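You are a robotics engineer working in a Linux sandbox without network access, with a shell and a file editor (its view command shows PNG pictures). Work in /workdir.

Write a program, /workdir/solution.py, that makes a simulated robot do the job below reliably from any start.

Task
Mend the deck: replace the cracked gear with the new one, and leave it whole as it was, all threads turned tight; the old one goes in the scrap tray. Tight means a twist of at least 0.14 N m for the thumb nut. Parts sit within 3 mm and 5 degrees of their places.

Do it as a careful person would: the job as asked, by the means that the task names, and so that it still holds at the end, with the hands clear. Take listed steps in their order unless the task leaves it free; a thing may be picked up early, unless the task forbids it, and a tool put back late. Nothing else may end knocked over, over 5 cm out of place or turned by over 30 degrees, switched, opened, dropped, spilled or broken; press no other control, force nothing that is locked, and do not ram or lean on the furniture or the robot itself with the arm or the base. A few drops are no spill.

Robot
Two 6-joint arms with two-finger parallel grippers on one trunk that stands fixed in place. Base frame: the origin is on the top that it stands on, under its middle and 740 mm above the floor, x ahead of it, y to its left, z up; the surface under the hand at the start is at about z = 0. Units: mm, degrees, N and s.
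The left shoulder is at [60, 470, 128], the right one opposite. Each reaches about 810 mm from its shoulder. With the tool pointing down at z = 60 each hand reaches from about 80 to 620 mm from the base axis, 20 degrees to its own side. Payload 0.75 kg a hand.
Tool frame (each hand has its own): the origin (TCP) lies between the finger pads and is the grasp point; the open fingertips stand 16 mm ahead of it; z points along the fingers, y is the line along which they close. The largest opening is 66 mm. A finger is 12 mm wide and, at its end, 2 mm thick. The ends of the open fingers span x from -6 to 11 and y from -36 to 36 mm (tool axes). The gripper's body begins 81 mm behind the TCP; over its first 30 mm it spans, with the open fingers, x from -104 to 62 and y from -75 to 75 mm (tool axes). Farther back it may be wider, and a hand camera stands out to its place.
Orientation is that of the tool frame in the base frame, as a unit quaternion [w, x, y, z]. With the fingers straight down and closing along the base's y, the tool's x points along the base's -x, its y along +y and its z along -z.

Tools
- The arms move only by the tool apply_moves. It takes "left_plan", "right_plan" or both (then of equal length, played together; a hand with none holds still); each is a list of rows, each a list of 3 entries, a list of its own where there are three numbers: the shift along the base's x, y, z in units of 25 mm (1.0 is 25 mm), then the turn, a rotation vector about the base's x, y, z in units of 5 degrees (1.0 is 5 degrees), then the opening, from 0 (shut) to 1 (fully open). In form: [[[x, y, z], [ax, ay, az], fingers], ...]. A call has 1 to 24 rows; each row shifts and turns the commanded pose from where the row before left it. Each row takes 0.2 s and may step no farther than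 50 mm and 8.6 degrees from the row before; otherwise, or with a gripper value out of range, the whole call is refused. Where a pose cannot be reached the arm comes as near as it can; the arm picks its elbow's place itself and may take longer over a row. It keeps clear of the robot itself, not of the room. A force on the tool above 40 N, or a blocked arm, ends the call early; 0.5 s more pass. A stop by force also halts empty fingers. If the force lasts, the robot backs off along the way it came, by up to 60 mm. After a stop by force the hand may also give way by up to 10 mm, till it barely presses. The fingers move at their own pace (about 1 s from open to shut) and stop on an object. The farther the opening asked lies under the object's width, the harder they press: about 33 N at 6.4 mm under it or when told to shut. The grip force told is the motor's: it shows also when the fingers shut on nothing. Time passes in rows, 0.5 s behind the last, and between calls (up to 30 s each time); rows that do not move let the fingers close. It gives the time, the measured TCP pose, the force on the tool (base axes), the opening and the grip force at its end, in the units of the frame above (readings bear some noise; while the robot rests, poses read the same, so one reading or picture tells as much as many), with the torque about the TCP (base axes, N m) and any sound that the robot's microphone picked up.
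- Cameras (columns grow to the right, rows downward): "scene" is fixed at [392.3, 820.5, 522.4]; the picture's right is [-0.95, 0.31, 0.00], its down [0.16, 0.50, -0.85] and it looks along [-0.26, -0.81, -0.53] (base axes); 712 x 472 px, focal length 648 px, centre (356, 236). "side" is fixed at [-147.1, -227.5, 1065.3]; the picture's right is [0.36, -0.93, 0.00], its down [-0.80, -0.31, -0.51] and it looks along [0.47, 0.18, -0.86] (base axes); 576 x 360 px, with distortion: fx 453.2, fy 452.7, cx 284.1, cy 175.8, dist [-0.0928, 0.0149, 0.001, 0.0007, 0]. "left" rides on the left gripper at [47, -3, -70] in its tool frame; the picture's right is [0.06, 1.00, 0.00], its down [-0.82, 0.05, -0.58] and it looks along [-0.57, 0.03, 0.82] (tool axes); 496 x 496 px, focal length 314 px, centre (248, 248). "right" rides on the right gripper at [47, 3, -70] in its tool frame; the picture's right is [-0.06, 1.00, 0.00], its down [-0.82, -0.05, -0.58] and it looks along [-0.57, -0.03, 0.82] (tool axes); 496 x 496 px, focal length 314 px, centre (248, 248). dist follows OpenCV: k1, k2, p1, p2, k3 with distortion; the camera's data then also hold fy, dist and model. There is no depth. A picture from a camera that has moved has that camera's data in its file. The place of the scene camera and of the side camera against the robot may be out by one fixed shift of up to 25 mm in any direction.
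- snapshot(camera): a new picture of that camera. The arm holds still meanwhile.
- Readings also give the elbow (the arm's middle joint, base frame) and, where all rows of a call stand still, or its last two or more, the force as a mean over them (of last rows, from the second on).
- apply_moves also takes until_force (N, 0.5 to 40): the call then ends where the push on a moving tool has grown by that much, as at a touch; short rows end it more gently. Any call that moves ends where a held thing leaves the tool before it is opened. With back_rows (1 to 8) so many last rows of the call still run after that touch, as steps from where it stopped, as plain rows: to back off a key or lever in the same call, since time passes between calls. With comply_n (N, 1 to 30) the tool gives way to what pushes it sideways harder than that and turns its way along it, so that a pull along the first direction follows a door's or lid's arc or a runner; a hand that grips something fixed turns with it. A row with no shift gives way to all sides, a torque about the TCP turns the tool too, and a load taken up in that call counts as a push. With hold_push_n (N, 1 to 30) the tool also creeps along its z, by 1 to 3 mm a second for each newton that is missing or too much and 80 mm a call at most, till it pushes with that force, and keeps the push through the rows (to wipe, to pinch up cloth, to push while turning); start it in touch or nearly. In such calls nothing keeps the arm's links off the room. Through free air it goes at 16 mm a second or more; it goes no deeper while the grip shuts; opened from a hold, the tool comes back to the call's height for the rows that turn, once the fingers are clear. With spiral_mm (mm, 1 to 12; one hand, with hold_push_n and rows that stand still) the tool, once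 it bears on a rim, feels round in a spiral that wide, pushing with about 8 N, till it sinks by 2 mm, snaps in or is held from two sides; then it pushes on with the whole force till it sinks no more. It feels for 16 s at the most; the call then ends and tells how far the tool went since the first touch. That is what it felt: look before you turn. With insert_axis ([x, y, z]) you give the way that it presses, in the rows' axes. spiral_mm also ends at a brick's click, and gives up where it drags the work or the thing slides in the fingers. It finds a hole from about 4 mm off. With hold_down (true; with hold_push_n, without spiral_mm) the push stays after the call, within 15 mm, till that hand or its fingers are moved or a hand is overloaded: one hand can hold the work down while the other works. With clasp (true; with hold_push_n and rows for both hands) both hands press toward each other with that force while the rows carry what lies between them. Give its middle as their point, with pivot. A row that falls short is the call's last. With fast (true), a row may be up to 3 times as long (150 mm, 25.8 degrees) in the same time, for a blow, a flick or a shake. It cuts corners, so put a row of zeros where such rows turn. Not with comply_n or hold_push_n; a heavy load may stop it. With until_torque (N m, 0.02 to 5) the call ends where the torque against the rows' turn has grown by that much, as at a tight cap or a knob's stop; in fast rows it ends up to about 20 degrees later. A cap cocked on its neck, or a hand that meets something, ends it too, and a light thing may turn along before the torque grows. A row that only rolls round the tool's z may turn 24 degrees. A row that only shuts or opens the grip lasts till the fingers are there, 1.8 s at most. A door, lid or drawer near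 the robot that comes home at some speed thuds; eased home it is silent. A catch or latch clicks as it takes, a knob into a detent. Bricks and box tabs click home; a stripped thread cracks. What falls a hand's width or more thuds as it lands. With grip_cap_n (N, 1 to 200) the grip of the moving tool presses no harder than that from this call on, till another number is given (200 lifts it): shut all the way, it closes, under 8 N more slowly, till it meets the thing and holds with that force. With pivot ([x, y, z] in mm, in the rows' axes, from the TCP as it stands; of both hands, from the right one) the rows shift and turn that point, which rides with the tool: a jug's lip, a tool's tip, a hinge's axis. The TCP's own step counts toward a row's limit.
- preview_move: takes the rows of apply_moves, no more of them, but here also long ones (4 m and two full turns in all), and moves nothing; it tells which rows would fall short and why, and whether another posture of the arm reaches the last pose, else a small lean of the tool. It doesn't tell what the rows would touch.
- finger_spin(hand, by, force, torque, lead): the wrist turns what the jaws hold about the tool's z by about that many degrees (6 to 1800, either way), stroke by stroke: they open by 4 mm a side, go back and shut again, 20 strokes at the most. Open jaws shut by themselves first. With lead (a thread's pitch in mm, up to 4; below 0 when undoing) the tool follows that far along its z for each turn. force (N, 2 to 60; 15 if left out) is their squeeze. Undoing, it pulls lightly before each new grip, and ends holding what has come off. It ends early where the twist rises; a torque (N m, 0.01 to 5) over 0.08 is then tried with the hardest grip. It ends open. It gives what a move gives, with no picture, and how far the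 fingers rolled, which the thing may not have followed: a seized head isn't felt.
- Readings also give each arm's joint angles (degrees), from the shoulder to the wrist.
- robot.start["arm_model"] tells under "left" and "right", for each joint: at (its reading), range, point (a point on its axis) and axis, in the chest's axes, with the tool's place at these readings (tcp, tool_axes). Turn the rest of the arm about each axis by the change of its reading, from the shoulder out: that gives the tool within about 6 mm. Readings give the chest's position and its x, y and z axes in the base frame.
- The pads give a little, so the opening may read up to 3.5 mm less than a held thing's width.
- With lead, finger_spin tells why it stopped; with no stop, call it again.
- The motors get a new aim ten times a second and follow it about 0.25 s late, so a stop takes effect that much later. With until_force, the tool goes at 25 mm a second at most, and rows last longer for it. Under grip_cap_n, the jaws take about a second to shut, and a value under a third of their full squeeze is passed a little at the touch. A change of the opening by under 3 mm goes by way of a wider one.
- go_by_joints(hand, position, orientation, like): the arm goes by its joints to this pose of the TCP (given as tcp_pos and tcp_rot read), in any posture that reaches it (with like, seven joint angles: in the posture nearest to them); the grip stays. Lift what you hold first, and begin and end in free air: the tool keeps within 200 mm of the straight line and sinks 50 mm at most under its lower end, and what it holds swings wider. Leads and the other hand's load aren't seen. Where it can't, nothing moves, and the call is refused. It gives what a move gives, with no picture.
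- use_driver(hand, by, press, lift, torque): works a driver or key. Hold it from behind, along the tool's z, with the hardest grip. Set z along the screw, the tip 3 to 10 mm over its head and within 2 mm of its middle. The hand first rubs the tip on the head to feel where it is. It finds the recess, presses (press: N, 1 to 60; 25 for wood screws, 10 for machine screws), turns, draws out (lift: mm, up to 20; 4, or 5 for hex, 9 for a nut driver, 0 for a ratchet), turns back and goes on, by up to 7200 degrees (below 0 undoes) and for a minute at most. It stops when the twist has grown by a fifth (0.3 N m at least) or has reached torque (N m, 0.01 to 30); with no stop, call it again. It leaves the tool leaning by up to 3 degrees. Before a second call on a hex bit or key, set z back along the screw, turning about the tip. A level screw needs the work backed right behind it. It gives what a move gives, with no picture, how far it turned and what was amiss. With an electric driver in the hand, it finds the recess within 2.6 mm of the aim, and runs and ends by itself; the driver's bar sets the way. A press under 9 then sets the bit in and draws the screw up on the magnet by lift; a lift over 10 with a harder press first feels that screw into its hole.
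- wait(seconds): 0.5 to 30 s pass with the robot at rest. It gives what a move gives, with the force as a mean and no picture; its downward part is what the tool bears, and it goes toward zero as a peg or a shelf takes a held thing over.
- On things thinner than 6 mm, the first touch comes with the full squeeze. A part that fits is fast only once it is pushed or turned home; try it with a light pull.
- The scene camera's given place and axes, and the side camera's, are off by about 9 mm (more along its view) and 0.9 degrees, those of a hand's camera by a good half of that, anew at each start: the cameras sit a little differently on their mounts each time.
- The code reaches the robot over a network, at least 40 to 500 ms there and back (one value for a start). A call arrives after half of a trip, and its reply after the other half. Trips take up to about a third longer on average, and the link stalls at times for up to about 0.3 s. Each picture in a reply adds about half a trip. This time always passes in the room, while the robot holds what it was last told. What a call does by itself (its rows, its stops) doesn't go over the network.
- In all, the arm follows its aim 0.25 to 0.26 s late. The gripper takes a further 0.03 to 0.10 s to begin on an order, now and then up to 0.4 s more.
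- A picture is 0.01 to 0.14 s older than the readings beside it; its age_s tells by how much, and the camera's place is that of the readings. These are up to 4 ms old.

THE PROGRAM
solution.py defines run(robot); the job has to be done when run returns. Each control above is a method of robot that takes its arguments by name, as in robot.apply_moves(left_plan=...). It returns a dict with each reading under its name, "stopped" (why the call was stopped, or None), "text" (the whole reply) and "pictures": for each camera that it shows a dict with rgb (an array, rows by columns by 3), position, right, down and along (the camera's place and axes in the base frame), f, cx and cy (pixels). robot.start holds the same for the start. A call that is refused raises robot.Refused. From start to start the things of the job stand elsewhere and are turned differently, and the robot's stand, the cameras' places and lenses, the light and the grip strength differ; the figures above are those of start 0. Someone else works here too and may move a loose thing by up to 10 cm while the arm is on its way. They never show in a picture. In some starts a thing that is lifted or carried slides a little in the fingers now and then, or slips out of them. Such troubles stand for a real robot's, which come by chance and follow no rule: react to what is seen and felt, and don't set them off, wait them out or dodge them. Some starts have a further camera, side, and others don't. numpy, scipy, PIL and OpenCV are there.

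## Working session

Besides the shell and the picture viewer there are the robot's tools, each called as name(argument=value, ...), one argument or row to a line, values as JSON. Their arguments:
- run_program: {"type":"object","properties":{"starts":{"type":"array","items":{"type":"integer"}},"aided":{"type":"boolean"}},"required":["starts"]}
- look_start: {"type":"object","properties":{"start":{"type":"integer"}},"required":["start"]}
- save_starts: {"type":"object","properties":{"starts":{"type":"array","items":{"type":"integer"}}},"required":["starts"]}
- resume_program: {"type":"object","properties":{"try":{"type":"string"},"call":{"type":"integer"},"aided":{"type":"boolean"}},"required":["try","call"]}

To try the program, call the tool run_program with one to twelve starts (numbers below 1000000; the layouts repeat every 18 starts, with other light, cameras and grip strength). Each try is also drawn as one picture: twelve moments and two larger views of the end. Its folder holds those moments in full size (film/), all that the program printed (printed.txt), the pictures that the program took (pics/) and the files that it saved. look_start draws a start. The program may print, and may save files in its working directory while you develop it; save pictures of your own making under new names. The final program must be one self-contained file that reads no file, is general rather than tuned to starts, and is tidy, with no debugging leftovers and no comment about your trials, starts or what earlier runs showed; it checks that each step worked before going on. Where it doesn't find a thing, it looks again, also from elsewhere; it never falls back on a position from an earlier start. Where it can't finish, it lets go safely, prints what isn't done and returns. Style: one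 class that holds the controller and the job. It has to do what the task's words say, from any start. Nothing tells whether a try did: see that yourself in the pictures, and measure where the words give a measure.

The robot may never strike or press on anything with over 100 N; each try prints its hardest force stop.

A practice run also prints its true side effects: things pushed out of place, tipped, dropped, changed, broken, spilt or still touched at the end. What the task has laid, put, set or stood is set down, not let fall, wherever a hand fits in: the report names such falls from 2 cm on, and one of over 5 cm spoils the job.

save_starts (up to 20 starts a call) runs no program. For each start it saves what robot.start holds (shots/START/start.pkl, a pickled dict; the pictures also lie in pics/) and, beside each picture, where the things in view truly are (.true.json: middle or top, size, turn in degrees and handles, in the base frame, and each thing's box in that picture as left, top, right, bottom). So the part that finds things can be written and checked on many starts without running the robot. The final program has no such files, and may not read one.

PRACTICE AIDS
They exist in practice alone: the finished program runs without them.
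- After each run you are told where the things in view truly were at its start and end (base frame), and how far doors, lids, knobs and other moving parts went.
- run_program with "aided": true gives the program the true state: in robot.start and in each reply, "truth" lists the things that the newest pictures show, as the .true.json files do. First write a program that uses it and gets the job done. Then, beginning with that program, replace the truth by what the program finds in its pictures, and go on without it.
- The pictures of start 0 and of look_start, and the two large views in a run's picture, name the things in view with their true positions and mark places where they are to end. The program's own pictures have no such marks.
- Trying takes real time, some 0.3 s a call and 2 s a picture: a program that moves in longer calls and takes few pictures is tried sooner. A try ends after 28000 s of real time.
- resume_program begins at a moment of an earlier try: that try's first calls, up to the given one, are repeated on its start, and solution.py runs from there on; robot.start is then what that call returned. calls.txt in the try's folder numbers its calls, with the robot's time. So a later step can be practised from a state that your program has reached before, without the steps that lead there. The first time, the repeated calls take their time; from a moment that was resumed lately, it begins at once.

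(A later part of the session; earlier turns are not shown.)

```bash
cd /workdir && wc -l p1_geom.py p2_models.py p3_vision.py p4_arm.py p5_see.py p6_job.py explib.py exp13.py solution.py && cat p6_job.py
```

```text
   137 p1_geom.py
    88 p2_models.py
   202 p3_vision.py
   212 p4_arm.py
   178 p5_see.py
   468 p6_job.py
    70 explib.py
     2 exp13.py
  1357 solution.py
  2714 total
    # ------------------------------------------------------------ finding things

    def survey(self):
        """Pictures of the bench from above."""
        views, self.opening = [], FULL_OPENING if not self.held else self.opening
        for radius, bearing in SURVEY:
            self.travel(hand_pose(self.shoulder + radius * unit(bearing), bearing), SURVEY_Z)
            views.append(self.look())
        return views

    def best_sighting(self, views, part):
        found = [found for found in (self.seek_part(view, part) for view in views) if found]
        return max(found, key=lambda found: found.match).pose if found else None

    def prepare(self):
        """Clear the right arm away, find the things and calibrate the left arm on the deck."""
        self.use("right")
        if self.tool[1, 3] > -300:
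            self.move(hand_pose([270, -440, 300], 0), 40)
        self.use("left")
        views = self.survey()
        self.mount, quality = max((self.measure_mount(view) for view in views[:3]), key=lambda found: found[1])
        if quality < 0.75:
            raise RuntimeError("the camera doesn't show the fingers")
        mount = self.mount
        for view in views:
            self.place_view(view)
        self.learn_mat(views)
        sightings = [(view, found) for view, found in ((view, self.seek_deck(view)) for view in views[1:]) if found]
        if not sightings:
            raise RuntimeError("the deck wasn't found")
        sightings = [max(sightings, key=lambda sighting: sighting[1].count)]
        self.calibrate(sightings, mount)
        for height, turn, lean in ((170, 0, 0), (130, 60, 0), (130, -60, 0), (135, 0, -15), (135, 0, 15)):
            yaw = self.bearing(self.deck) + turn
            self.move(hand_pose(self.deck[:3, 3] + [0, 0, height] - 25 * unit(yaw), yaw, lean * unit(yaw + 90)), 45)
            view = self.look()
            found = self.fit_deck(view, 12)
            if found.quality < 0.7:
                found = self.seek_deck(view)
            if found:
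                sightings.append((view, found))
                error = self.calibrate(sightings, mount)
        if len(sightings) < 4 or error > 2:
            raise RuntimeError("the deck wasn't seen well enough")
        for view in views:
            self.place_view(view)
            self.clear |= self.map_bench(view)[1]
        for part in (self.new_gear, self.tray):
            part.pose = self.best_sighting(views, part)
        return views

    def find(self, part):
        """Bring the hand over a loose thing and see where it lies; if it isn't there, look from higher up."""
        for _ in range(4):
            if part.pose is not None:
                self.travel(self.hand_over(part, part.pose))
                view = self.look()
                found = self.seek_part(view, part, part.pose, 150)
                if found:
                    moved_by = norm(found.pose[:2, 3] - part.pose[:2, 3])
                    part.pose = self.nearest_turn(part, level(found.pose, part.pose[2, 3] if moved_by < 5 else None))
                    self.note_bench(view, part.pose)
                    if moved_by < 20:
                        return
                    continue
            found = self.best_sighting(self.survey(), part)
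            if found is None:
                break
            part.pose = self.nearest_turn(part, found)
        raise RuntimeError(f"the {part.name} wasn't found")

    def nearest_turn(self, part, T):
        """Of the two poses that look alike, the one that is turned least from the thing's last pose."""
        flipped = part.pose is not None and abs(wrap(yaw_of(T) - yaw_of(part.pose))) > 90
        return T @ standing([0, 0, 0], 180 * flipped)

    def see_deck(self):
        """Look at the deck, and at what the hand holds, from where the hand is; the deck's pose as seen from here."""
        view = self.look()
        if self.held and not self.see_held(view):
            raise RuntimeError(f"the {self.held.name} isn't seen in the fingers")
        deck = self.track_deck(view)
        if deck is None:
            raise RuntimeError("the deck was lost from sight")
        return deck

    def find_deck(self):
        """Look at the deck from high up; if it has been moved, search for it."""
        self.travel(hand_pose(self.deck[:3, 3], self.bearing(self.deck)), 170)
        view = self.look()
        if self.track_deck(view) is None:
            views = [view] + self.survey()
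            sightings = [(view, found) for view, found in ((view, self.seek_deck(view)) for view in views) if found]
            if not sightings:
                raise RuntimeError("the deck wasn't found")
            view, found = max(sightings, key=lambda sighting: sighting[1].count)
            self.deck = level(found.pose, 0)
            self.clear = np.any([self.map_bench(view)[1] for view in views], axis=0)

    def on_seat(self, part):
        """Look whether a part sits in its place on the deck."""
        self.travel(hand_pose((self.deck @ part.seat)[:3, 3], self.view_yaw(self.deck @ part.seat)))
        view = self.look()
        deck = self.track_deck(view)
        if deck is None:
            raise RuntimeError("the deck was lost from sight")
        found = self.locate([view], part, deck @ part.seat, (1, 1, 0.5, 0.3, 0.3, 3))
        off = np.full(6, np.inf) if found is None else gap(deck @ part.seat, found)
        part.fitted = bool(norm(off[:3]) < 2.5 and norm(off[3:]) < 3)
        return part.fitted

    # ------------------------------------------------------------ choosing places

    def tall_things(self):
        """The cells under large things other than the deck and the tray."""
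        tall = ~self.clear & (norm(MAP - apply(self.deck, [0, 14, 0])[:2], axis=2) > 125)
        if self.tray.pose is not None:
            tall &= norm(MAP - self.tray.pose[:2, 3], axis=2) > 85
        return cv2.morphologyEx(tall.astype(np.uint8), cv2.MORPH_OPEN, cv2.getStructuringElement(cv2.MORPH_ELLIPSE, (17, 17))) > 0

    def hand_over(self, part, place):
        """The hand's pose for a thing on the bench, turned so that it keeps best clear of what stands around."""
        bearing, grip = self.bearing(place), place[:3, 3] + part.grip_z * UP[:3]
        if part is self.tray:
            return hand_pose(grip, bearing)
        yaws = bearing + np.arange(-150, 151, 15) if part.round else yaw_of(place) + np.array([0, 180])
        depth = clearance(self.tall_things())
        blocked = ~self.clear & (outside(part.shape[0], yaw_of(place), MAP - place[:2, 3]) > 9)

        def cost(yaw):
            ahead, aside = (MAP - place[:2, 3]) @ unit(yaw)[:2], np.abs((MAP - place[:2, 3]) @ unit(yaw + 90)[:2])
            fingers = (ahead > -18) & (ahead < 24) & (aside < 42)
            body = (ahead > -70) & (ahead < 110) & (aside < 80)
            turn = abs(wrap(yaw - bearing))
            return blocked[fingers].sum() + max(0, depth[body].max() - 15) + turn / 30 + 1000 * (turn > WRIST_TURN)

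        for yaw in sorted(yaws, key=cost):
            if self.radius(place) > 200 or self.can_reach(hand_pose(grip, yaw)):
                return hand_pose(grip, yaw)
        raise RuntimeError(f"the {part.name} lies out of reach")

    def free_place(self, part):
        """A bare place on the mat near the deck, with room for the hand."""
        radius = norm(MAP - self.shoulder[:2], axis=2)
        room = np.minimum(clearance(self.clear) - (0 if part.round else 35), 52)
        merit = (room + np.minimum(clearance(~self.tall_things()), 110) / 3 - norm(MAP - self.deck[:2, 3], axis=2) / 25
                 - np.maximum(np.abs(radius - 350) - 130, 0))
        cell = np.unravel_index(merit.argmax(), merit.shape)
        if room[cell] < 32:
            raise RuntimeError(f"there is no room to lay the {part.name} down")
        place = shift(*MAP[cell])
        return standing(place[:3, 3], self.bearing(place))

    def view_yaw(self, place):
        """The hand's yaw over the deck from which its camera sees the most of it."""
        bearing = self.bearing(place)
        return bearing + np.clip(wrap(yaw_of(self.deck) + 90 - bearing), -WRIST_TURN + 20, WRIST_TURN - 20)

    def hand_on_deck(self, part, deck):
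        """The hand's pose for gripping a part on its seat."""
        place = deck @ part.seat
        yaw = self.view_yaw(place) if part.round else self.bearing(place) + wrap(2 * (yaw_of(deck) - self.bearing(place))) / 2
        return hand_pose(apply(place, [0, 0, part.grip_z]), yaw)

    def hand_with_part(self, place):
        """The hand's pose that brings the held part's foot to a place on the deck."""
        if self.held.round:
            return standing(place[:3, 3], self.view_yaw(place)) @ inv(self.in_hand)
        goal = place @ inv(self.in_hand)
        if abs(wrap(yaw_and_lean(goal)[0] - self.bearing(place))) > WRIST_TURN - 20:
            goal = place @ standing([0, 0, 0], 180) @ inv(self.in_hand)
        return goal

    # ------------------------------------------------------------ handling

    @property
    def foot_z(self):
        return (self.tool @ self.in_hand)[2, 3]

    def grip(self, part, place):
        """From just above, sink round a part that stands at this pose and shut the fingers on it."""
        self.step([(apply(place, [0, 0, part.grip_z]) - self.tool[:3, 3])[2] / 2 * UP] * 2)
        self.set_fingers(0)
        if not self.holds(part):
            raise RuntimeError(f"the fingers missed the {part.name}")
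        if part.round:
            place = standing(place[:3, 3], yaw_and_lean(self.tool)[0])
        self.held, self.in_hand = part, inv(self.tool) @ place
        self.in_hand[1, 3] = 0

    def release(self):
        part, self.held = self.held, None
        part.pose = level(self.tool @ self.in_hand)
        self.set_fingers(part.width + 10)

    def pick_up(self, part):
        """Take a part from the bench."""
        self.opening = part.width + 18
        self.find(part)
        goal = self.hand_over(part, part.pose)
        yaw = yaw_and_lean(goal)[0]
        self.travel(goal)
        views = []
        for height in (40, 8):
            self.move(shift(z=height) @ goal)
            views.append(self.look())
            found = self.locate(views, part, part.pose, (0.1, 0.1, 3, 4, 4, 0.5))
            if found is None:
                raise RuntimeError(f"the {part.name} was lost from sight")
            part.pose = level(found)
            if not part.round:
                yaw += wrap(2 * (yaw_of(found) - yaw)) / 2
            goal = hand_pose(found[:3, 3] + part.grip_z * UP[:3], yaw)
        self.settle(shift(z=4) @ goal, 1.0, 1.5, 1.5)
        self.grip(part, part.pose)
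        self.move(shift(z=15) @ self.tool, 5)

    def reach_onto_deck(self, part):
        """Bring the open fingers round a part on the deck; gives the deck's pose as last seen."""
        self.opening = part.width + 11
        self.travel(self.hand_on_deck(part, self.deck))
        self.move(shift(z=max(8, 62 - part.seat[2, 3])) @ self.hand_on_deck(part, self.see_deck()))
        deck = self.see_deck()
        self.move(shift(z=5) @ self.hand_on_deck(part, deck), 8)
        self.settle(shift(z=3) @ self.hand_on_deck(part, deck), 0.7, 1.5)
        return deck

    def take_out(self, part):
        """Draw a part straight up off its pin. False if it is held fast."""
        self.grip(part, self.reach_onto_deck(part) @ part.seat)
        part.fitted, start = False, self.tool
        for _ in range(12):
            if self.foot_z > part.entry + 3:
                return True
            if self.push < -8:
                break
            rise = self.tool[2, 3] - start[2, 3]
            self.move(shift(z=rise + (4 if rise < 2 else 9)) @ start, 3)
        self.move(start, 4)
        self.release()
        part.fitted = True
        return False

    def lay_down(self):
        """Put the held part on a bare place of the mat."""
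        part = self.held
        for _ in range(4):
            place = self.free_place(part)
            goal = self.hand_over(part, place)
            self.travel(goal)
            view = self.look()
            self.see_held(view)
            self.note_bench(view, place)
            if not (~self.clear & (outside(part.shape[0], yaw_of(place), MAP - place[:2, 3]) < 20)).any():
                break
        self.lower(goal, 0)
        for _ in range(4):
            if self.push < 4:
                self.step([-1.5 * UP, -1.5 * UP, STILL])
        self.release()
        self.clear &= outside(part.shape[0], yaw_of(part.pose), MAP - part.pose[:2, 3]) > 4

    def lower(self, goal, floor):
        """Lower the held part till its lowest point is at the floor's height."""
        body = self.held.shape[0]
        feet = np.c_[body.middle, np.zeros(len(body.middle))]
        for _ in range(2):
            goal = self.within_reach(goal)
            goal = shift(z=floor - apply(goal @ self.in_hand, feet)[:, 2].min()) @ goal
        self.move(shift(z=14) @ goal)
        self.move(goal, 4)

    def scrap(self):
        """Lay the held gear in the tray, and look that it lies there."""
        self.find(self.tray)
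        self.see_held(self.look())
        self.lower(self.hand_over(self.tray, self.tray.pose), self.tray.pose[2, 3] + TRAY_FLOOR)
        self.release()

    def insert(self):
        """Put the held part on its pin and let it down to its seat."""
        part = self.held
        mouth = shift(part.seat[0, 3], 0, part.entry)
        self.travel(self.hand_with_part(self.deck @ mouth))
        for _ in range(3):
            self.move(shift(z=8) @ self.hand_with_part(self.see_deck() @ mouth), 12)
            deck = self.see_deck()
            if norm(yaw_and_lean(self.hand_with_part(deck @ mouth))[1]) > 20:
                break
            self.settle(shift(z=2.5) @ self.hand_with_part(deck @ mouth), 0.4, 1.0, 3 if part.round else 0.5)
            rim = (deck @ mouth)[2, 3]
            press = self.lean_on(-(5 if part.shape is NUT else 8) * UP[:3])
            self.step([(rim - 0.3 - self.foot_z) / 3 * UP] * 3 + [press / 5] * 5 + [STILL] * 2)
            if self.foot_z < rim - min(3, (part.entry - part.seat[2, 3]) / 2):
                return self.push_home(deck @ part.seat, press)
            self.step([-press / 2] * 2)
            self.move(shift(z=8) @ self.tool, 3)
        self.lay_down()
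        raise RuntimeError(f"the {part.name} has to be gripped anew")

    def push_home(self, seat, press):
        """Take back the press that led the held part onto its pin, lower the part the rest of the way and let go."""
        steps = [(press[2] * UP - press) / 2] * 2 if self.foot_z > seat[2, 3] + 2 else [-press / 2]
        self.step(steps + [STILL])
        for _ in range(8):
            rest = self.foot_z - seat[2, 3]
            if rest < 1 or self.push > 9:
                break
            self.step([-min(rest + 1, 9) / 3 * UP] * 3 + [STILL])
        self.held.fitted = True
        self.release()

    # ------------------------------------------------------------ the thumb nuts

    def over_nut(self, nut, turn):
        """Bring the open fingers round a nut, their tips halfway between its top and the bridge; gives that pose."""
        def hand(deck):
            place = apply(deck, [nut.seat[0, 3], 0, (NUT_Z + nut.seat[2, 3] + 11) / 2 + TIP_AHEAD])
            return hand_pose(place, self.bearing(deck @ nut.seat) + turn)

        self.opening = nut.width + 10
        if norm(gap(self.tool, hand(self.deck))) > 8:
            self.travel(hand(self.deck))
            self.move(shift(z=4) @ hand(self.see_deck()), 10)
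        goal = hand(self.see_deck())
        self.settle(goal, 1.2, 1.8, 4)
        return goal

    def stroke(self, nut, angle, correction):
        """Shut the fingers, turn the nut, open and turn back; gives the twist at the end of the turn."""
        self.play(self.rows(correction) + self.finger_rows(0) + self.roll_rows(angle) + self.rows(STILL))
        twist, gripped = abs(self.read("wrist_torque")[2]), self.holds(nut)
        self.play(self.finger_rows(nut.width + 10) + self.roll_rows(-angle))
        if not gripped:
            raise RuntimeError("the fingers missed the thumb nut")
        nut.seat[2, 3] = np.clip(nut.seat[2, 3] + angle / 360 * PITCH, NUT_Z, LOOSE_NUT_Z)
        return twist

    def strokes(self, nut, angle, count):
        """Turn a nut stroke by stroke, anticlockwise for a positive angle; yields each stroke's twist."""
        goal = self.over_nut(nut, -np.sign(angle) * STROKE / 2)
        for k in range(count):
            miss = gap(self.tool, goal)
            if k % 4 == 3 or norm(miss[:2]) > 2.5 or abs(miss[2]) > 3:
                goal = self.over_nut(nut, -np.sign(angle) * STROKE / 2)
                miss = gap(self.tool, goal)
            yield self.stroke(nut, angle, 0.7 * miss)

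    def undo(self, nut):
        """Spin a nut till it comes off its stud, and lift it."""
        count = int(np.ceil((LOOSE_NUT_Z - nut.seat[2, 3]) / PITCH * 360 / STROKE))
        for _ in range(4):
            if count:
                list(self.strokes(nut, STROKE, count))
            if self.take_out(nut):
                return
            count = 3
        raise RuntimeError("a thumb nut doesn't come off")

    def tighten(self, nut):
        """Screw a nut down, and twist it as hard as the fingers can."""
        if not any(twist > 0.1 for twist in self.strokes(nut, -STROKE, 14)):
            raise RuntimeError("a thumb nut doesn't get tight")
        nut.seat[2, 3] = NUT_Z
        if max(self.strokes(nut, -45, 3)) < TIGHT:
            raise RuntimeError("a thumb nut isn't tight enough")
        if not self.on_seat(nut):
            raise RuntimeError("a thumb nut doesn't sit on the bridge")

    # ------------------------------------------------------------ the steps of the job

    def make_room(self):
        """If the hand can't work well on the deck, draw it by its bridge a little way over bare mat."""
        def unease(way):
            radii = [self.radius(shift(*way) @ self.deck @ shift(x)) - spare for x, spare in ((-STUD_X, 0), (0, 12), (STUD_X, 0))]
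            return 3 * max(0, WORK_RADII[0] - min(radii)) + max(0, max(radii) - WORK_RADII[1]) + norm(way) / 3

        def under(way, margin):
            return outside(DECK[1], yaw_of(self.deck), MAP - self.deck[:2, 3] - way) < margin

        taken = ~self.clear & ~under(0, 20)
        ways = square_grid(LONGEST_SLIDE, 3.0).reshape(-1, 2)
        way = next(way for way in sorted(ways[norm(ways, axis=1) <= LONGEST_SLIDE], key=unease) if not (taken & under(way, 12)).any())
        if norm(way) < 7:
            return
        self.grip(self.bridge, self.reach_onto_deck(self.bridge) @ self.bridge.seat)
        self.held = None
        start, ahead = self.tool, np.r_[way, 0] / norm(way)
        self.step([self.lean_on(7 * ahead + 9 * UP[:3]) / 3] * 3 + [STILL])
        for _ in range(12):
            rest = way - gap(start, self.tool)[:2]
            if rest @ ahead[:2] < 3:
                break
            self.step([self.lean_on((9 + self.push) * UP[:3])])
            self.move(shift(*rest * min(1, 8 / norm(rest))) @ self.tool, 3)
        self.step([self.lean_on(self.read("wrist_force")) / 3] * 3 + [STILL])
        self.set_fingers(self.bridge.width + 11)
        self.deck = level(self.tool @ inv(start) @ self.deck, 0)
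        self.travel(self.tool)
        self.see_deck()
        self.clear &= ~under(0, 4)

    def remove(self, part):
        """Take a part off the deck; the cracked gear goes into the tray, the others onto the mat."""
        if not self.held:
            if not (part.fitted or self.on_seat(part)):
                self.pick_up(part)
            elif part.shape is NUT:
                self.undo(part)
            elif not self.take_out(part):
                raise RuntimeError(f"the {part.name} doesn't come off")
        if part is self.old_gear:
            self.scrap()
        else:
            self.lay_down()

    def install(self, part):
        """Put a part on the deck and look that it sits there."""
        if not self.held:
            if self.troubled and self.on_seat(part):
                return
            self.pick_up(part)
        self.insert()
        if not self.on_seat(part):
            raise RuntimeError(f"the {part.name} doesn't sit in its place")

    def recover(self):
        """Get the hand free and up, and see where the deck is."""
        if not self.held:
            self.set_fingers(self.read("gripper_width") + 10)
        self.move(shift(z=15) @ self.tool, 5)
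        if self.deck is not None:
            self.find_deck()

    def attempt(self, step, *arguments):
        """Do a step; after a trouble, get clear and try again."""
        for k in range(ATTEMPTS):
            self.troubled = k > 0
            try:
                if self.troubled:
                    self.recover()
                return step(*arguments)
            except RuntimeError as trouble:
                if k == ATTEMPTS - 1:
                    raise
                print(f"{trouble}: trying again")

    def run(self):
        first, second = self.nuts
        steps = [("finding the things", self.prepare), ("making room", self.make_room),
                 ("taking the first nut off", self.remove, first), ("taking the second nut off", self.remove, second),
                 ("taking the bridge off", self.remove, self.bridge), ("scrapping the cracked gear", self.remove, self.old_gear),
                 ("fitting the new gear", self.install, self.new_gear), ("fitting the bridge", self.install, self.bridge),
                 ("putting the first nut on", self.install, first), ("tightening the first nut", self.tighten, first),
                 ("putting the second nut on", self.install, second), ("tightening the second nut", self.tighten, second)]
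        try:
            while steps:
                self.attempt(*steps[0][1:])
                steps.pop(0)
            print("The deck is mended.")
        except (RuntimeError, self.robot.Refused) as trouble:
            print(f"Stopped because {trouble}. Not done: {', '.join(step[0] for step in steps)}.")
        self.travel(self.tool, 200)


def run(robot):
    DeckRepair(robot).run()
```

```bash
cd /workdir && cat p1_geom.py p2_models.py p4_arm.py
```

```text
"""Mend the tape deck: swap its cracked idler gear for the new one.

One arm does the job, guided by its own camera. The camera's place on the hand is measured
from the fingers' outline and the joints' offsets from pictures of the deck. Parts are located
by fitting edge models to the pictures. Units are mm and degrees; poses are 4 x 4 matrices.
"""
from types import SimpleNamespace

import cv2
import numpy as np
from scipy.spatial.transform import Rotation

inv, norm = np.linalg.inv, np.linalg.norm
STILL, UP = np.zeros(6), np.eye(6)[2]


# ---------------------------------------------------------------- geometry

def changed(thing, **fields):
    """A copy with other values in some fields."""
    return SimpleNamespace(**{**vars(thing), **fields})


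def pose(R=None, p=(0, 0, 0)):
    T = np.eye(4)
    T[:3, 3] = p
    if R is not None:
        T[:3, :3] = R
    return T


def shift(x=0.0, y=0.0, z=0.0):
    return pose(None, (x, y, z))


def rot(v):
    return cv2.Rodrigues(np.radians(np.asarray(v, float)))[0]


def rotvec(T):
    return Rotation.from_matrix(T[:3, :3]).as_rotvec(degrees=True)


def nudge(v):
    """The pose given by a rotation vector and a shift."""
    return pose(rot(v[:3]), v[3:])


def shifts(xs, ys, zs):
    """The poses of all shifts on a grid."""
    poses = np.tile(np.eye(4), (len(xs) * len(ys) * len(zs), 1, 1))
    poses[:, :3, 3] = np.stack(np.meshgrid(xs, ys, zs), -1).reshape(-1, 3)
    return poses


def apply(T, points):
    return np.asarray(points, float) @ T[:3, :3].T + T[:3, 3]


def gap(T, goal):
    """The shift and the turn that lead from one pose to another, in the base's axes."""
    return np.r_[goal[:3, 3] - T[:3, 3], rotvec(goal[:3, :3] @ T[:3, :3].T)]


def wrap(angle):
    return (angle + 180) % 360 - 180


def heading(v):
    return np.degrees(np.arctan2(v[1], v[0]))


def unit(angle):
    return np.array([np.cos(np.radians(angle)), np.sin(np.radians(angle)), 0.0])


def standing(p, yaw=0.0):
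    return pose(rot([0, 0, yaw]), p)


def yaw_of(T):
    return heading(T[:3, 0])


def level(T, z=None):
    """The pose without its tilt, and at height z if that is given."""
    return standing([*T[:2, 3], T[2, 3] if z is None else z], yaw_of(T))


FLIP = pose(np.diag([-1.0, 1.0, -1.0]))


def hand_pose(p, yaw, lean=(0, 0, 0)):
    """Fingers down with the camera looking toward yaw, then leant by a rotation vector."""
    return pose(rot(lean) @ rot([0, 0, yaw]), p) @ FLIP


def yaw_and_lean(T):
    axis = np.cross([0, 0, -1], T[:3, 2])
    lean = axis * np.degrees(np.arctan2(norm(axis), -T[2, 2])) / max(norm(axis), 1e-9)
    return heading(-rot(-lean) @ T[:3, 0]), lean


def minimise(misses, v, rounds=6):
    """Gauss-Newton on scaled misses; the later rounds discount the large ones."""
    for k in range(rounds):
        miss = misses(v)
        J = np.transpose([(misses(v + 0.01 * step) - miss) / 0.01 for step in np.eye(len(v))])
        trust = 1 / (1 + (miss / 3) ** 2) if k > 1 else np.ones(len(miss))
        v = v - np.linalg.solve(J.T @ (J * trust[:, None]) + 1e-6 * np.eye(len(v)), J.T @ (trust * miss))
    return v


def forward(chain, q):
    """The tool's pose at these joint angles, and its Jacobian."""
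    T, axes, points = np.eye(4), [], []
    for axis, point, angle in zip(chain.axes, chain.points, q - chain.at):
        axes.append(T[:3, :3] @ axis)
        points.append(apply(T, point))
        R = rot(axis * angle)
        T = T @ pose(R, point - R @ point)
    T = T @ chain.tool
    return T, np.vstack([np.radians(np.cross(axes, T[:3, 3] - points)).T, np.transpose(axes)])


def inverse(chain, goal, q):
    """The joint angles near q that bring the tool to the goal."""
    for _ in range(25):
        T, J = forward(chain, q)
        miss = gap(T, goal)
        if np.abs(miss).max() < 0.003:
            break
        step = np.linalg.solve(J.T @ J + 1e-4 * np.eye(6), J.T @ miss)
        q = q + step * min(1, 20 / np.abs(step).max())
    return q


# ---------------------------------------------------------------- shapes of the things

# A tone weighs red, green and blue so that a shape is higher in it than what lies around it; ANY takes each change.
LIGHT = np.array([1.0, 1.0, 1.0]) / 3
DARK = -LIGHT
WARM = np.array([0.8, 0.2, -1.0])
RED = np.array([1.0, -1.0, 0.0])
ANY = np.zeros(3)

# Tints: the least and the most log(red / green) and log(blue / green), counted from those of the mat.
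NEUTRAL_TINT = (0.12, -0.03), (0.34, 0.25)
YELLOW_TINT = (0.2, -2.0), (0.8, -0.15)
RED_TINT = (0.6, -0.3), (3.0, 0.3)


def ring(x, y, radius, count):
    a = np.arange(count) * 2 * np.pi / count
    return np.c_[x + radius * np.cos(a), y + radius * np.sin(a)], np.cos(np.pi / count)


def slab(x0, x1, y0, y1, radius, counts):
    """A rectangle with round corners, its sides cut into so many pieces."""
    centres = np.array([(x1, y1), (x0, y1), (x0, y0), (x1, y0)]) + radius * np.array([(-1, -1), (1, -1), (1, 1), (-1, 1)])
    outline = []
    for k in range(4):
        a = np.radians(90 * k + np.linspace(0, 90, 4 if radius > 1 else 2))
        arc = radius * np.c_[np.cos(a), np.sin(a)]
        side = np.linspace(centres[k], centres[(k + 1) % 4], counts[k % 2] + 1)[1:-1]
        outline += [centres[k] + arc, side + arc[-1]]
    return np.vstack(outline), 1.0


def prism(shape, z0, z1, rim=None, crease=None, foot=None, opaque=True, weight=1.0, teeth=0.0):
    """An upright convex prism, with the tones of its top's outline, of the edges between faces in view and of its foot."""
    corners, inset = shape
    side = np.roll(corners, -1, 0) - corners
    length = norm(side, axis=1)
    along = side / length[:, None]
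    normal = np.c_[along[:, 1], -along[:, 0]]
    centre = corners.mean(0)
    middle = centre + (corners + side / 2 - centre) / inset
    return SimpleNamespace(corners=corners, middle=middle, along=along, normal=normal, length=length, z0=z0, z1=z1,
                           offset=(middle * normal).sum(1), tones=(rim, crease, foot), opaque=opaque, weight=weight,
                           teeth=teeth)


def hole(x, radius, depth):
    return prism(ring(x, 0, radius, 12), 0, depth, ANY, ANY, ANY, opaque=False)


def moved(shape, x, z):
    """The same prisms shifted along x and z."""
    return [changed(solid, corners=solid.corners + [x, 0], middle=solid.middle + [x, 0], z0=solid.z0 + z, z1=solid.z1 + z,
                    offset=solid.offset + x * solid.normal[:, 0]) for solid in shape]


# The deck's frame: origin on the bench under the gear's shaft, x along the bridge, y toward the reels.
STUD_X = 52.0
PLATE_Z, GEAR_Z, BRIDGE_Z, NUT_Z = 28.9, 33.0, 50.0, 59.0
SHAFT_TOP, STUD_TOP = 54.0, 67.0
DECK = [
    prism(slab(-81.1, 81.1, -43.9, 72.15, 4, (36, 26)), 27, PLATE_Z, LIGHT, LIGHT),     # plate
    prism(slab(-85.2, 85.2, -48.0, 76.2, 6, (24, 18)), 2, 24.1, DARK),                  # case
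    prism(slab(-75.9, -48.35, 22.4, 59.85, 0.05, (7, 9)), PLATE_Z, 30.6, WARM, WARM),   # circuit board
    prism(slab(51.5, 73.7, 34.4, 49.8, 0.05, (6, 4)), PLATE_Z, 40.45, DARK),            # counter
    prism(ring(30, 62.05, 6.2, 12), 31, 38.9, DARK),                                    # pinch roller
    prism(slab(-9, 9, 56, 68, 3, (1, 1)), PLATE_Z, 39),                                 # heads
    prism(slab(-32, -20, 57, 67, 3, (1, 1)), PLATE_Z, 38),
    prism(ring(18, -21, 5.75, 16), 31, 37.1, WARM),                                     # motor pulley
    *(prism(ring(x, 30.1, 15.95, 32), 33, 37.5, DARK, weight=0.2, teeth=2.3) for x in (-21.25, 21.25)),
    *(prism(ring(x, y, 3.5, 8), PLATE_Z, 39) for x, y in ((-55, 52), (-69, 29), (-69, 52))),
    *(prism(ring(x, 0, 5, 8), PLATE_Z, BRIDGE_Z) for x in (-STUD_X, STUD_X)),           # pillars
    *(prism(ring(x, 0, 2.5, 8), BRIDGE_Z, STUD_TOP) for x in (-STUD_X, STUD_X)),        # studs
    prism(ring(0, 0, 2, 8), PLATE_Z, SHAFT_TOP),                                        # shaft
]
NUT = [prism(ring(0, 0, 9.8, 32), 3.5, 12, ANY, ANY, ANY, teeth=0.8), prism(ring(0, 0, 5.5, 16), 0, 3.5, None, None, ANY, weight=0.5),
       hole(0, 2.75, 12)]
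BRIDGE = [prism(slab(-62, 62, -9, 9, 6, (20, 1)), 0, 9, ANY, None, ANY), hole(0, 2.3, 9), hole(-STUD_X, 2.8, 9), hole(STUD_X, 2.8, 9)]
GEAR = [prism(ring(0, 0, 20.1, 40), 0, 5, ANY, None, ANY, teeth=2.3), prism(ring(0, 0, 7.5, 16), 5, 16, ANY, None, ANY, weight=0.5),
        hole(0, 2.2, 16)]
TRAY = [prism(slab(-40, 40, -50, 50, 5, (14, 18)), 0, 20, RED)]
TRAY_FLOOR = 4.0

# Straight edges of a finger's outline in the tool's frame, y from its inner face: ends, samples.
FINGER_EDGES = [((15.56, 17.63, -20), (8.28, 2, 15.82), 14),
                ((8.28, 0, 15.82), (-1.54, 0, 15.82), 6),
                ((-1.54, 0, 15.82), (-20, 5.18, -35), 20)]
FINGER_OUTLINE = [(15.6, 80, -20), (15.6, 17.6, -20), (8.3, 2, 15.8), (8.3, 0, 15.8), (-1.5, 0, 15.8), (-26, 6.8, -52), (-26, 80, -52)]
# ---------------------------------------------------------------- the job

JOINTS = [0, 1, 3, 4, 5, 6]
DEAD_BAND = np.array([0.06, 0.55, 0.28, 0.22, 0.05, 0.05])    # a joint's command leads it by this much
SAG = np.array([0, 0.115, 0.063, 0, 0, 0])                    # and by this much more for each mm of lift per degree
STIFFNESS = np.array([0.8, 2.7, 3.8, 0.7, 1.7, 0.13])         # N m per degree
WRIST_REACH, TOOL_LENGTH = 596.0, 200.0
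WRIST_TURN = 160.0
FULL_OPENING, TIP_AHEAD = 66.0, 15.8
TRAVEL_Z = 112.0

# The bench's map, and the places (distance and bearing from the shoulder) from which it is surveyed.
CELL = 4.0
MAP_X, MAP_Y = np.arange(-100, 700, CELL), np.arange(-300, 700, CELL)
MAP = np.dstack(np.meshgrid(MAP_X, MAP_Y, indexing="ij"))
SURVEY_Z = 320.0
SURVEY = [(150, 0), (140, -45), (130, -85), (330, -80), (440, -58), (340, -40)]

WORK_RADII = 162.0, 510.0   # between these distances from the shoulder the hand works well on the deck
LONGEST_SLIDE = 40.0
LOOSE_NUT_Z = 63.8          # where a nut rests on its stud before the thread takes
STROKE, PITCH, TIGHT = 235.0, 0.8, 0.14
ATTEMPTS = 6


def loose_part(name, shape, tint, grip_z=0.0, width=0.0, seat=None, entry=0.0, fitted=False, round=True):
    """A thing of the job.

    grip_z is the grasp point's height over its foot, seat its place on the deck,
    and entry the height at which its foot meets the pin that leads it there.
    """
    return SimpleNamespace(name=name, shape=shape, tint=tint, grip_z=grip_z, width=width, seat=seat, entry=entry,
                           fitted=fitted, round=round, pose=None)


class DeckRepair:
    """The arm's controller and the steps of the repair."""

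    def __init__(self, robot):
        self.robot = robot
        self.reading = robot.start
        self.mat = self.deck = self.held = self.in_hand = None
        self.clear, self.troubled = np.zeros(MAP.shape[:2], bool), False
        self.nuts = [loose_part("thumb nut", NUT, YELLOW_TINT, 16.5, 18.8, shift(x, 0, NUT_Z), STUD_TOP, True)
                     for x in (-STUD_X, STUD_X)]
        self.bridge = loose_part("bridge", BRIDGE, NEUTRAL_TINT, 16.5, 17.3, shift(z=BRIDGE_Z), STUD_TOP, True, False)
        self.old_gear = loose_part("cracked gear", GEAR, YELLOW_TINT, 21.5, 13.7, shift(z=GEAR_Z), SHAFT_TOP, True)
        self.new_gear = loose_part("new gear", GEAR, NEUTRAL_TINT, 21.5, 13.7, shift(z=GEAR_Z), SHAFT_TOP)
        self.tray = loose_part("scrap tray", TRAY, RED_TINT, round=False)
        self.parts = [*self.nuts, self.bridge, self.old_gear, self.new_gear, self.tray]

    # ------------------------------------------------------------ the arm

    def use(self, side):
        """Make this arm the one that all further moves and pictures refer to."""
        start = self.robot.start
        model, chest = start["arm_model"][side], np.round(start["chest position"])
        axes = np.array(model["axis"])[JOINTS]
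        tool = pose(Rotation.from_matrix(np.transpose(model["tool_axes"])).as_matrix(), model["tcp"] + chest)
        self.chain = SimpleNamespace(axes=axes / norm(axes, axis=1)[:, None], at=np.array(model["at"])[JOINTS],
                                     points=np.array(model["point"])[JOINTS] + chest, tool=tool)
        self.side, self.shoulder = side, self.chain.points[1]
        self.given_mount = inv(tool) @ camera_pose(start["pictures"][side])
        self.mount = self.given_mount
        self.offsets, self.slack = np.zeros(6), np.zeros(6)
        self.opening, self.roll_axis = FULL_OPENING, -UP[:3]
        self.q = self.read_joints()

    def read(self, name):
        return np.array(self.reading[f"{self.side}_{name}"], float)

    def read_joints(self):
        """The joint angles, refined by the finer reading of the tool's pose."""
        q = self.read("joint angles")[JOINTS]
        T, J = forward(self.chain, q)
        told = pose(Rotation.from_quat(np.roll(self.read("tcp_rot"), -1)).as_matrix(), self.read("tcp_pos"))
        weights = 1 / np.repeat([0.1, 0.06], 3) ** 2
        return q + np.linalg.solve(J.T @ (J * weights[:, None]) + np.eye(6) / 0.04 ** 2, J.T @ (weights * gap(T, told)))

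    @property
    def tool(self):
        """Where the tool truly is."""
        return forward(self.chain, self.q + self.offsets)[0]

    def bearing(self, T):
        return heading(T[:2, 3] - self.shoulder[:2])

    def radius(self, T):
        return norm(T[:2, 3] - self.shoulder[:2])

    def within_reach(self, T):
        """The pose, leant away from the shoulder by as little as brings the wrist within reach."""
        axis = -unit(self.bearing(T) + 90)
        for angle in np.arange(0, 60, 0.2):
            leant = pose(rot(axis * angle) @ T[:3, :3], T[:3, 3])
            if norm(apply(leant, [0, 0, -TOOL_LENGTH]) - self.shoulder) <= WRIST_REACH:
                break
        return leant

    def path(self, start, goal, pace):
        """Poses on the straight way to the goal, turning so that the wrist never passes its stop."""
        ends = []
        for T in (start, goal):
            yaw, lean = yaw_and_lean(T)
            ends.append(np.r_[T[:3, 3], self.bearing(T) + wrap(yaw - self.bearing(T)), lean])
        way = ends[1] - ends[0]
        count = int(max(1, np.ceil(norm(way[:3]) / pace), np.ceil(norm(way[3:]) / 7.8)))
        return [self.within_reach(hand_pose(v[:3], v[3], v[4:])) for v in np.linspace(*ends, count + 1)[1:]]

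    def call(self, control, **arguments):
        self.reading = getattr(self.robot, control)(**arguments)
        self.q = self.read_joints()
        if self.reading["stopped"]:
            self.slack, self.roll_axis = np.zeros(6), forward(self.chain, self.q)[0][:3, 2]
        if self.held and not self.holds(self.held):
            part, self.held = self.held, None
            part.pose = level(self.tool @ self.in_hand, 0)
            raise RuntimeError(f"the {part.name} slipped out of the fingers")
        return self.reading

    def holds(self, part):
        return abs(self.read("gripper_width") - part.width) < 3

    def row(self, step):
        return [(step[:3] / 25).tolist(), (step[3:] / 5).tolist(), self.opening / FULL_OPENING]

    def rows(self, step, longest=8.5):
        """The rows that shift and turn the command by this step."""
        count = int(np.ceil(max(norm(step[:3]) / 49, norm(step[3:]) / longest, 1e-6)))
        self.roll_axis = rot(step[3:]) @ self.roll_axis
        return [self.row(step / count)] * count

    def roll_rows(self, angle, longest=23.6):
        """The rows that turn the wrist alone; positive is anticlockwise as seen from above."""
        return self.rows(np.r_[0, 0, 0, -self.roll_axis * angle], longest)

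    def finger_rows(self, opening):
        self.opening = opening
        return self.rows(STILL)

    def play(self, rows):
        for k in range(0, len(rows), 24):
            reply = self.call("apply_moves", **{self.side + "_plan": rows[k:k + 24]})
            if reply["stopped"]:
                raise RuntimeError(f"the arm was stopped ({reply['stopped'].split(';')[0]})")

    def step(self, steps):
        self.play([row for step in steps for row in self.rows(step)])

    def command_for(self, q, slack):
        """The commanded pose under which the soft joints come to rest at these angles."""
        return forward(self.chain, q + slack + SAG * forward(self.chain, q)[1][2])[0]

    def lean_on(self, force):
        """The command's step under which a tool that is held fast pushes with this force, and no other."""
        J = forward(self.chain, self.q)[1]
        return J @ (np.degrees(J[:3]).T @ force / 1000 / STIFFNESS)

    def steps_along(self, poses):
        """The command's steps that lead the tool along these poses, and the joints' aims at the end."""
        q, slack = self.q, self.slack
        aims = [self.command_for(q, slack)]
        for T in poses:
            ahead = inverse(self.chain, T, q + self.offsets) - self.offsets
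            slack = np.where(np.abs(ahead - q) > 0.03, np.sign(ahead - q) * DEAD_BAND, slack)
            q = ahead
            aims.append(self.command_for(q, slack))
        return [gap(a, b) for a, b in zip(aims, aims[1:])], q + slack

    def follow(self, poses):
        """Send the tool along these poses."""
        steps, aims = self.steps_along(poses)
        self.step(steps + [STILL])
        self.slack = np.clip(aims - self.q, -DEAD_BAND, DEAD_BAND)

    def move(self, goal, pace=20.0):
        self.follow(self.path(self.tool, goal, pace))

    def way_over(self, goal, height):
        """The poses that lead up to the height of travel and on to a place above the goal."""
        start, poses = self.tool, []
        if start[2, 3] < TRAVEL_Z - 6:
            poses = self.path(start, shift(z=TRAVEL_Z - start[2, 3]) @ start, 25)
        return poses + self.path(poses[-1] if poses else start, shift(z=height - goal[2, 3]) @ goal, 40)

    def travel(self, goal, height=TRAVEL_Z):
        self.follow(self.way_over(goal, height))

    def can_reach(self, goal):
        """Whether the hand gets to this pose, and a little nearer to the shoulder, without meeting the robot."""
        way = self.way_over(goal, TRAVEL_Z)
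        poses = way[::-5][::-1] + [self.within_reach(shift(*unit(self.bearing(goal)) * -k) @ goal) for k in (0, 5)]
        rows = [self.row(step) for step in self.steps_along(poses)[0]]
        return "fall short" not in self.robot.preview_move(**{self.side + "_plan": rows})["text"]

    def settle(self, goal, across=0.5, height=1.0, turn=0.8):
        """Close in on a pose from above, by small hops that always load the joints the same way."""
        goal = self.within_reach(goal)
        for k in range(12):
            miss = gap(self.tool, goal)
            if max(norm(miss[:2]) / across, abs(miss[2]) / height, norm(miss[3:5]) / 0.8, abs(miss[5]) / turn) < 1 + k ** 2 / 80:
                return
            self.step([miss * (0.8 if k < 2 else 0.6) + 8 * UP, STILL, -4 * UP, -4 * UP, STILL])
        raise RuntimeError("the hand didn't get to its place")

    def set_fingers(self, opening):
        self.play(self.finger_rows(min(opening, FULL_OPENING)))

    @property
    def push(self):
        """How hard the tool presses down."""
        return self.read("wrist_force")[2]
```

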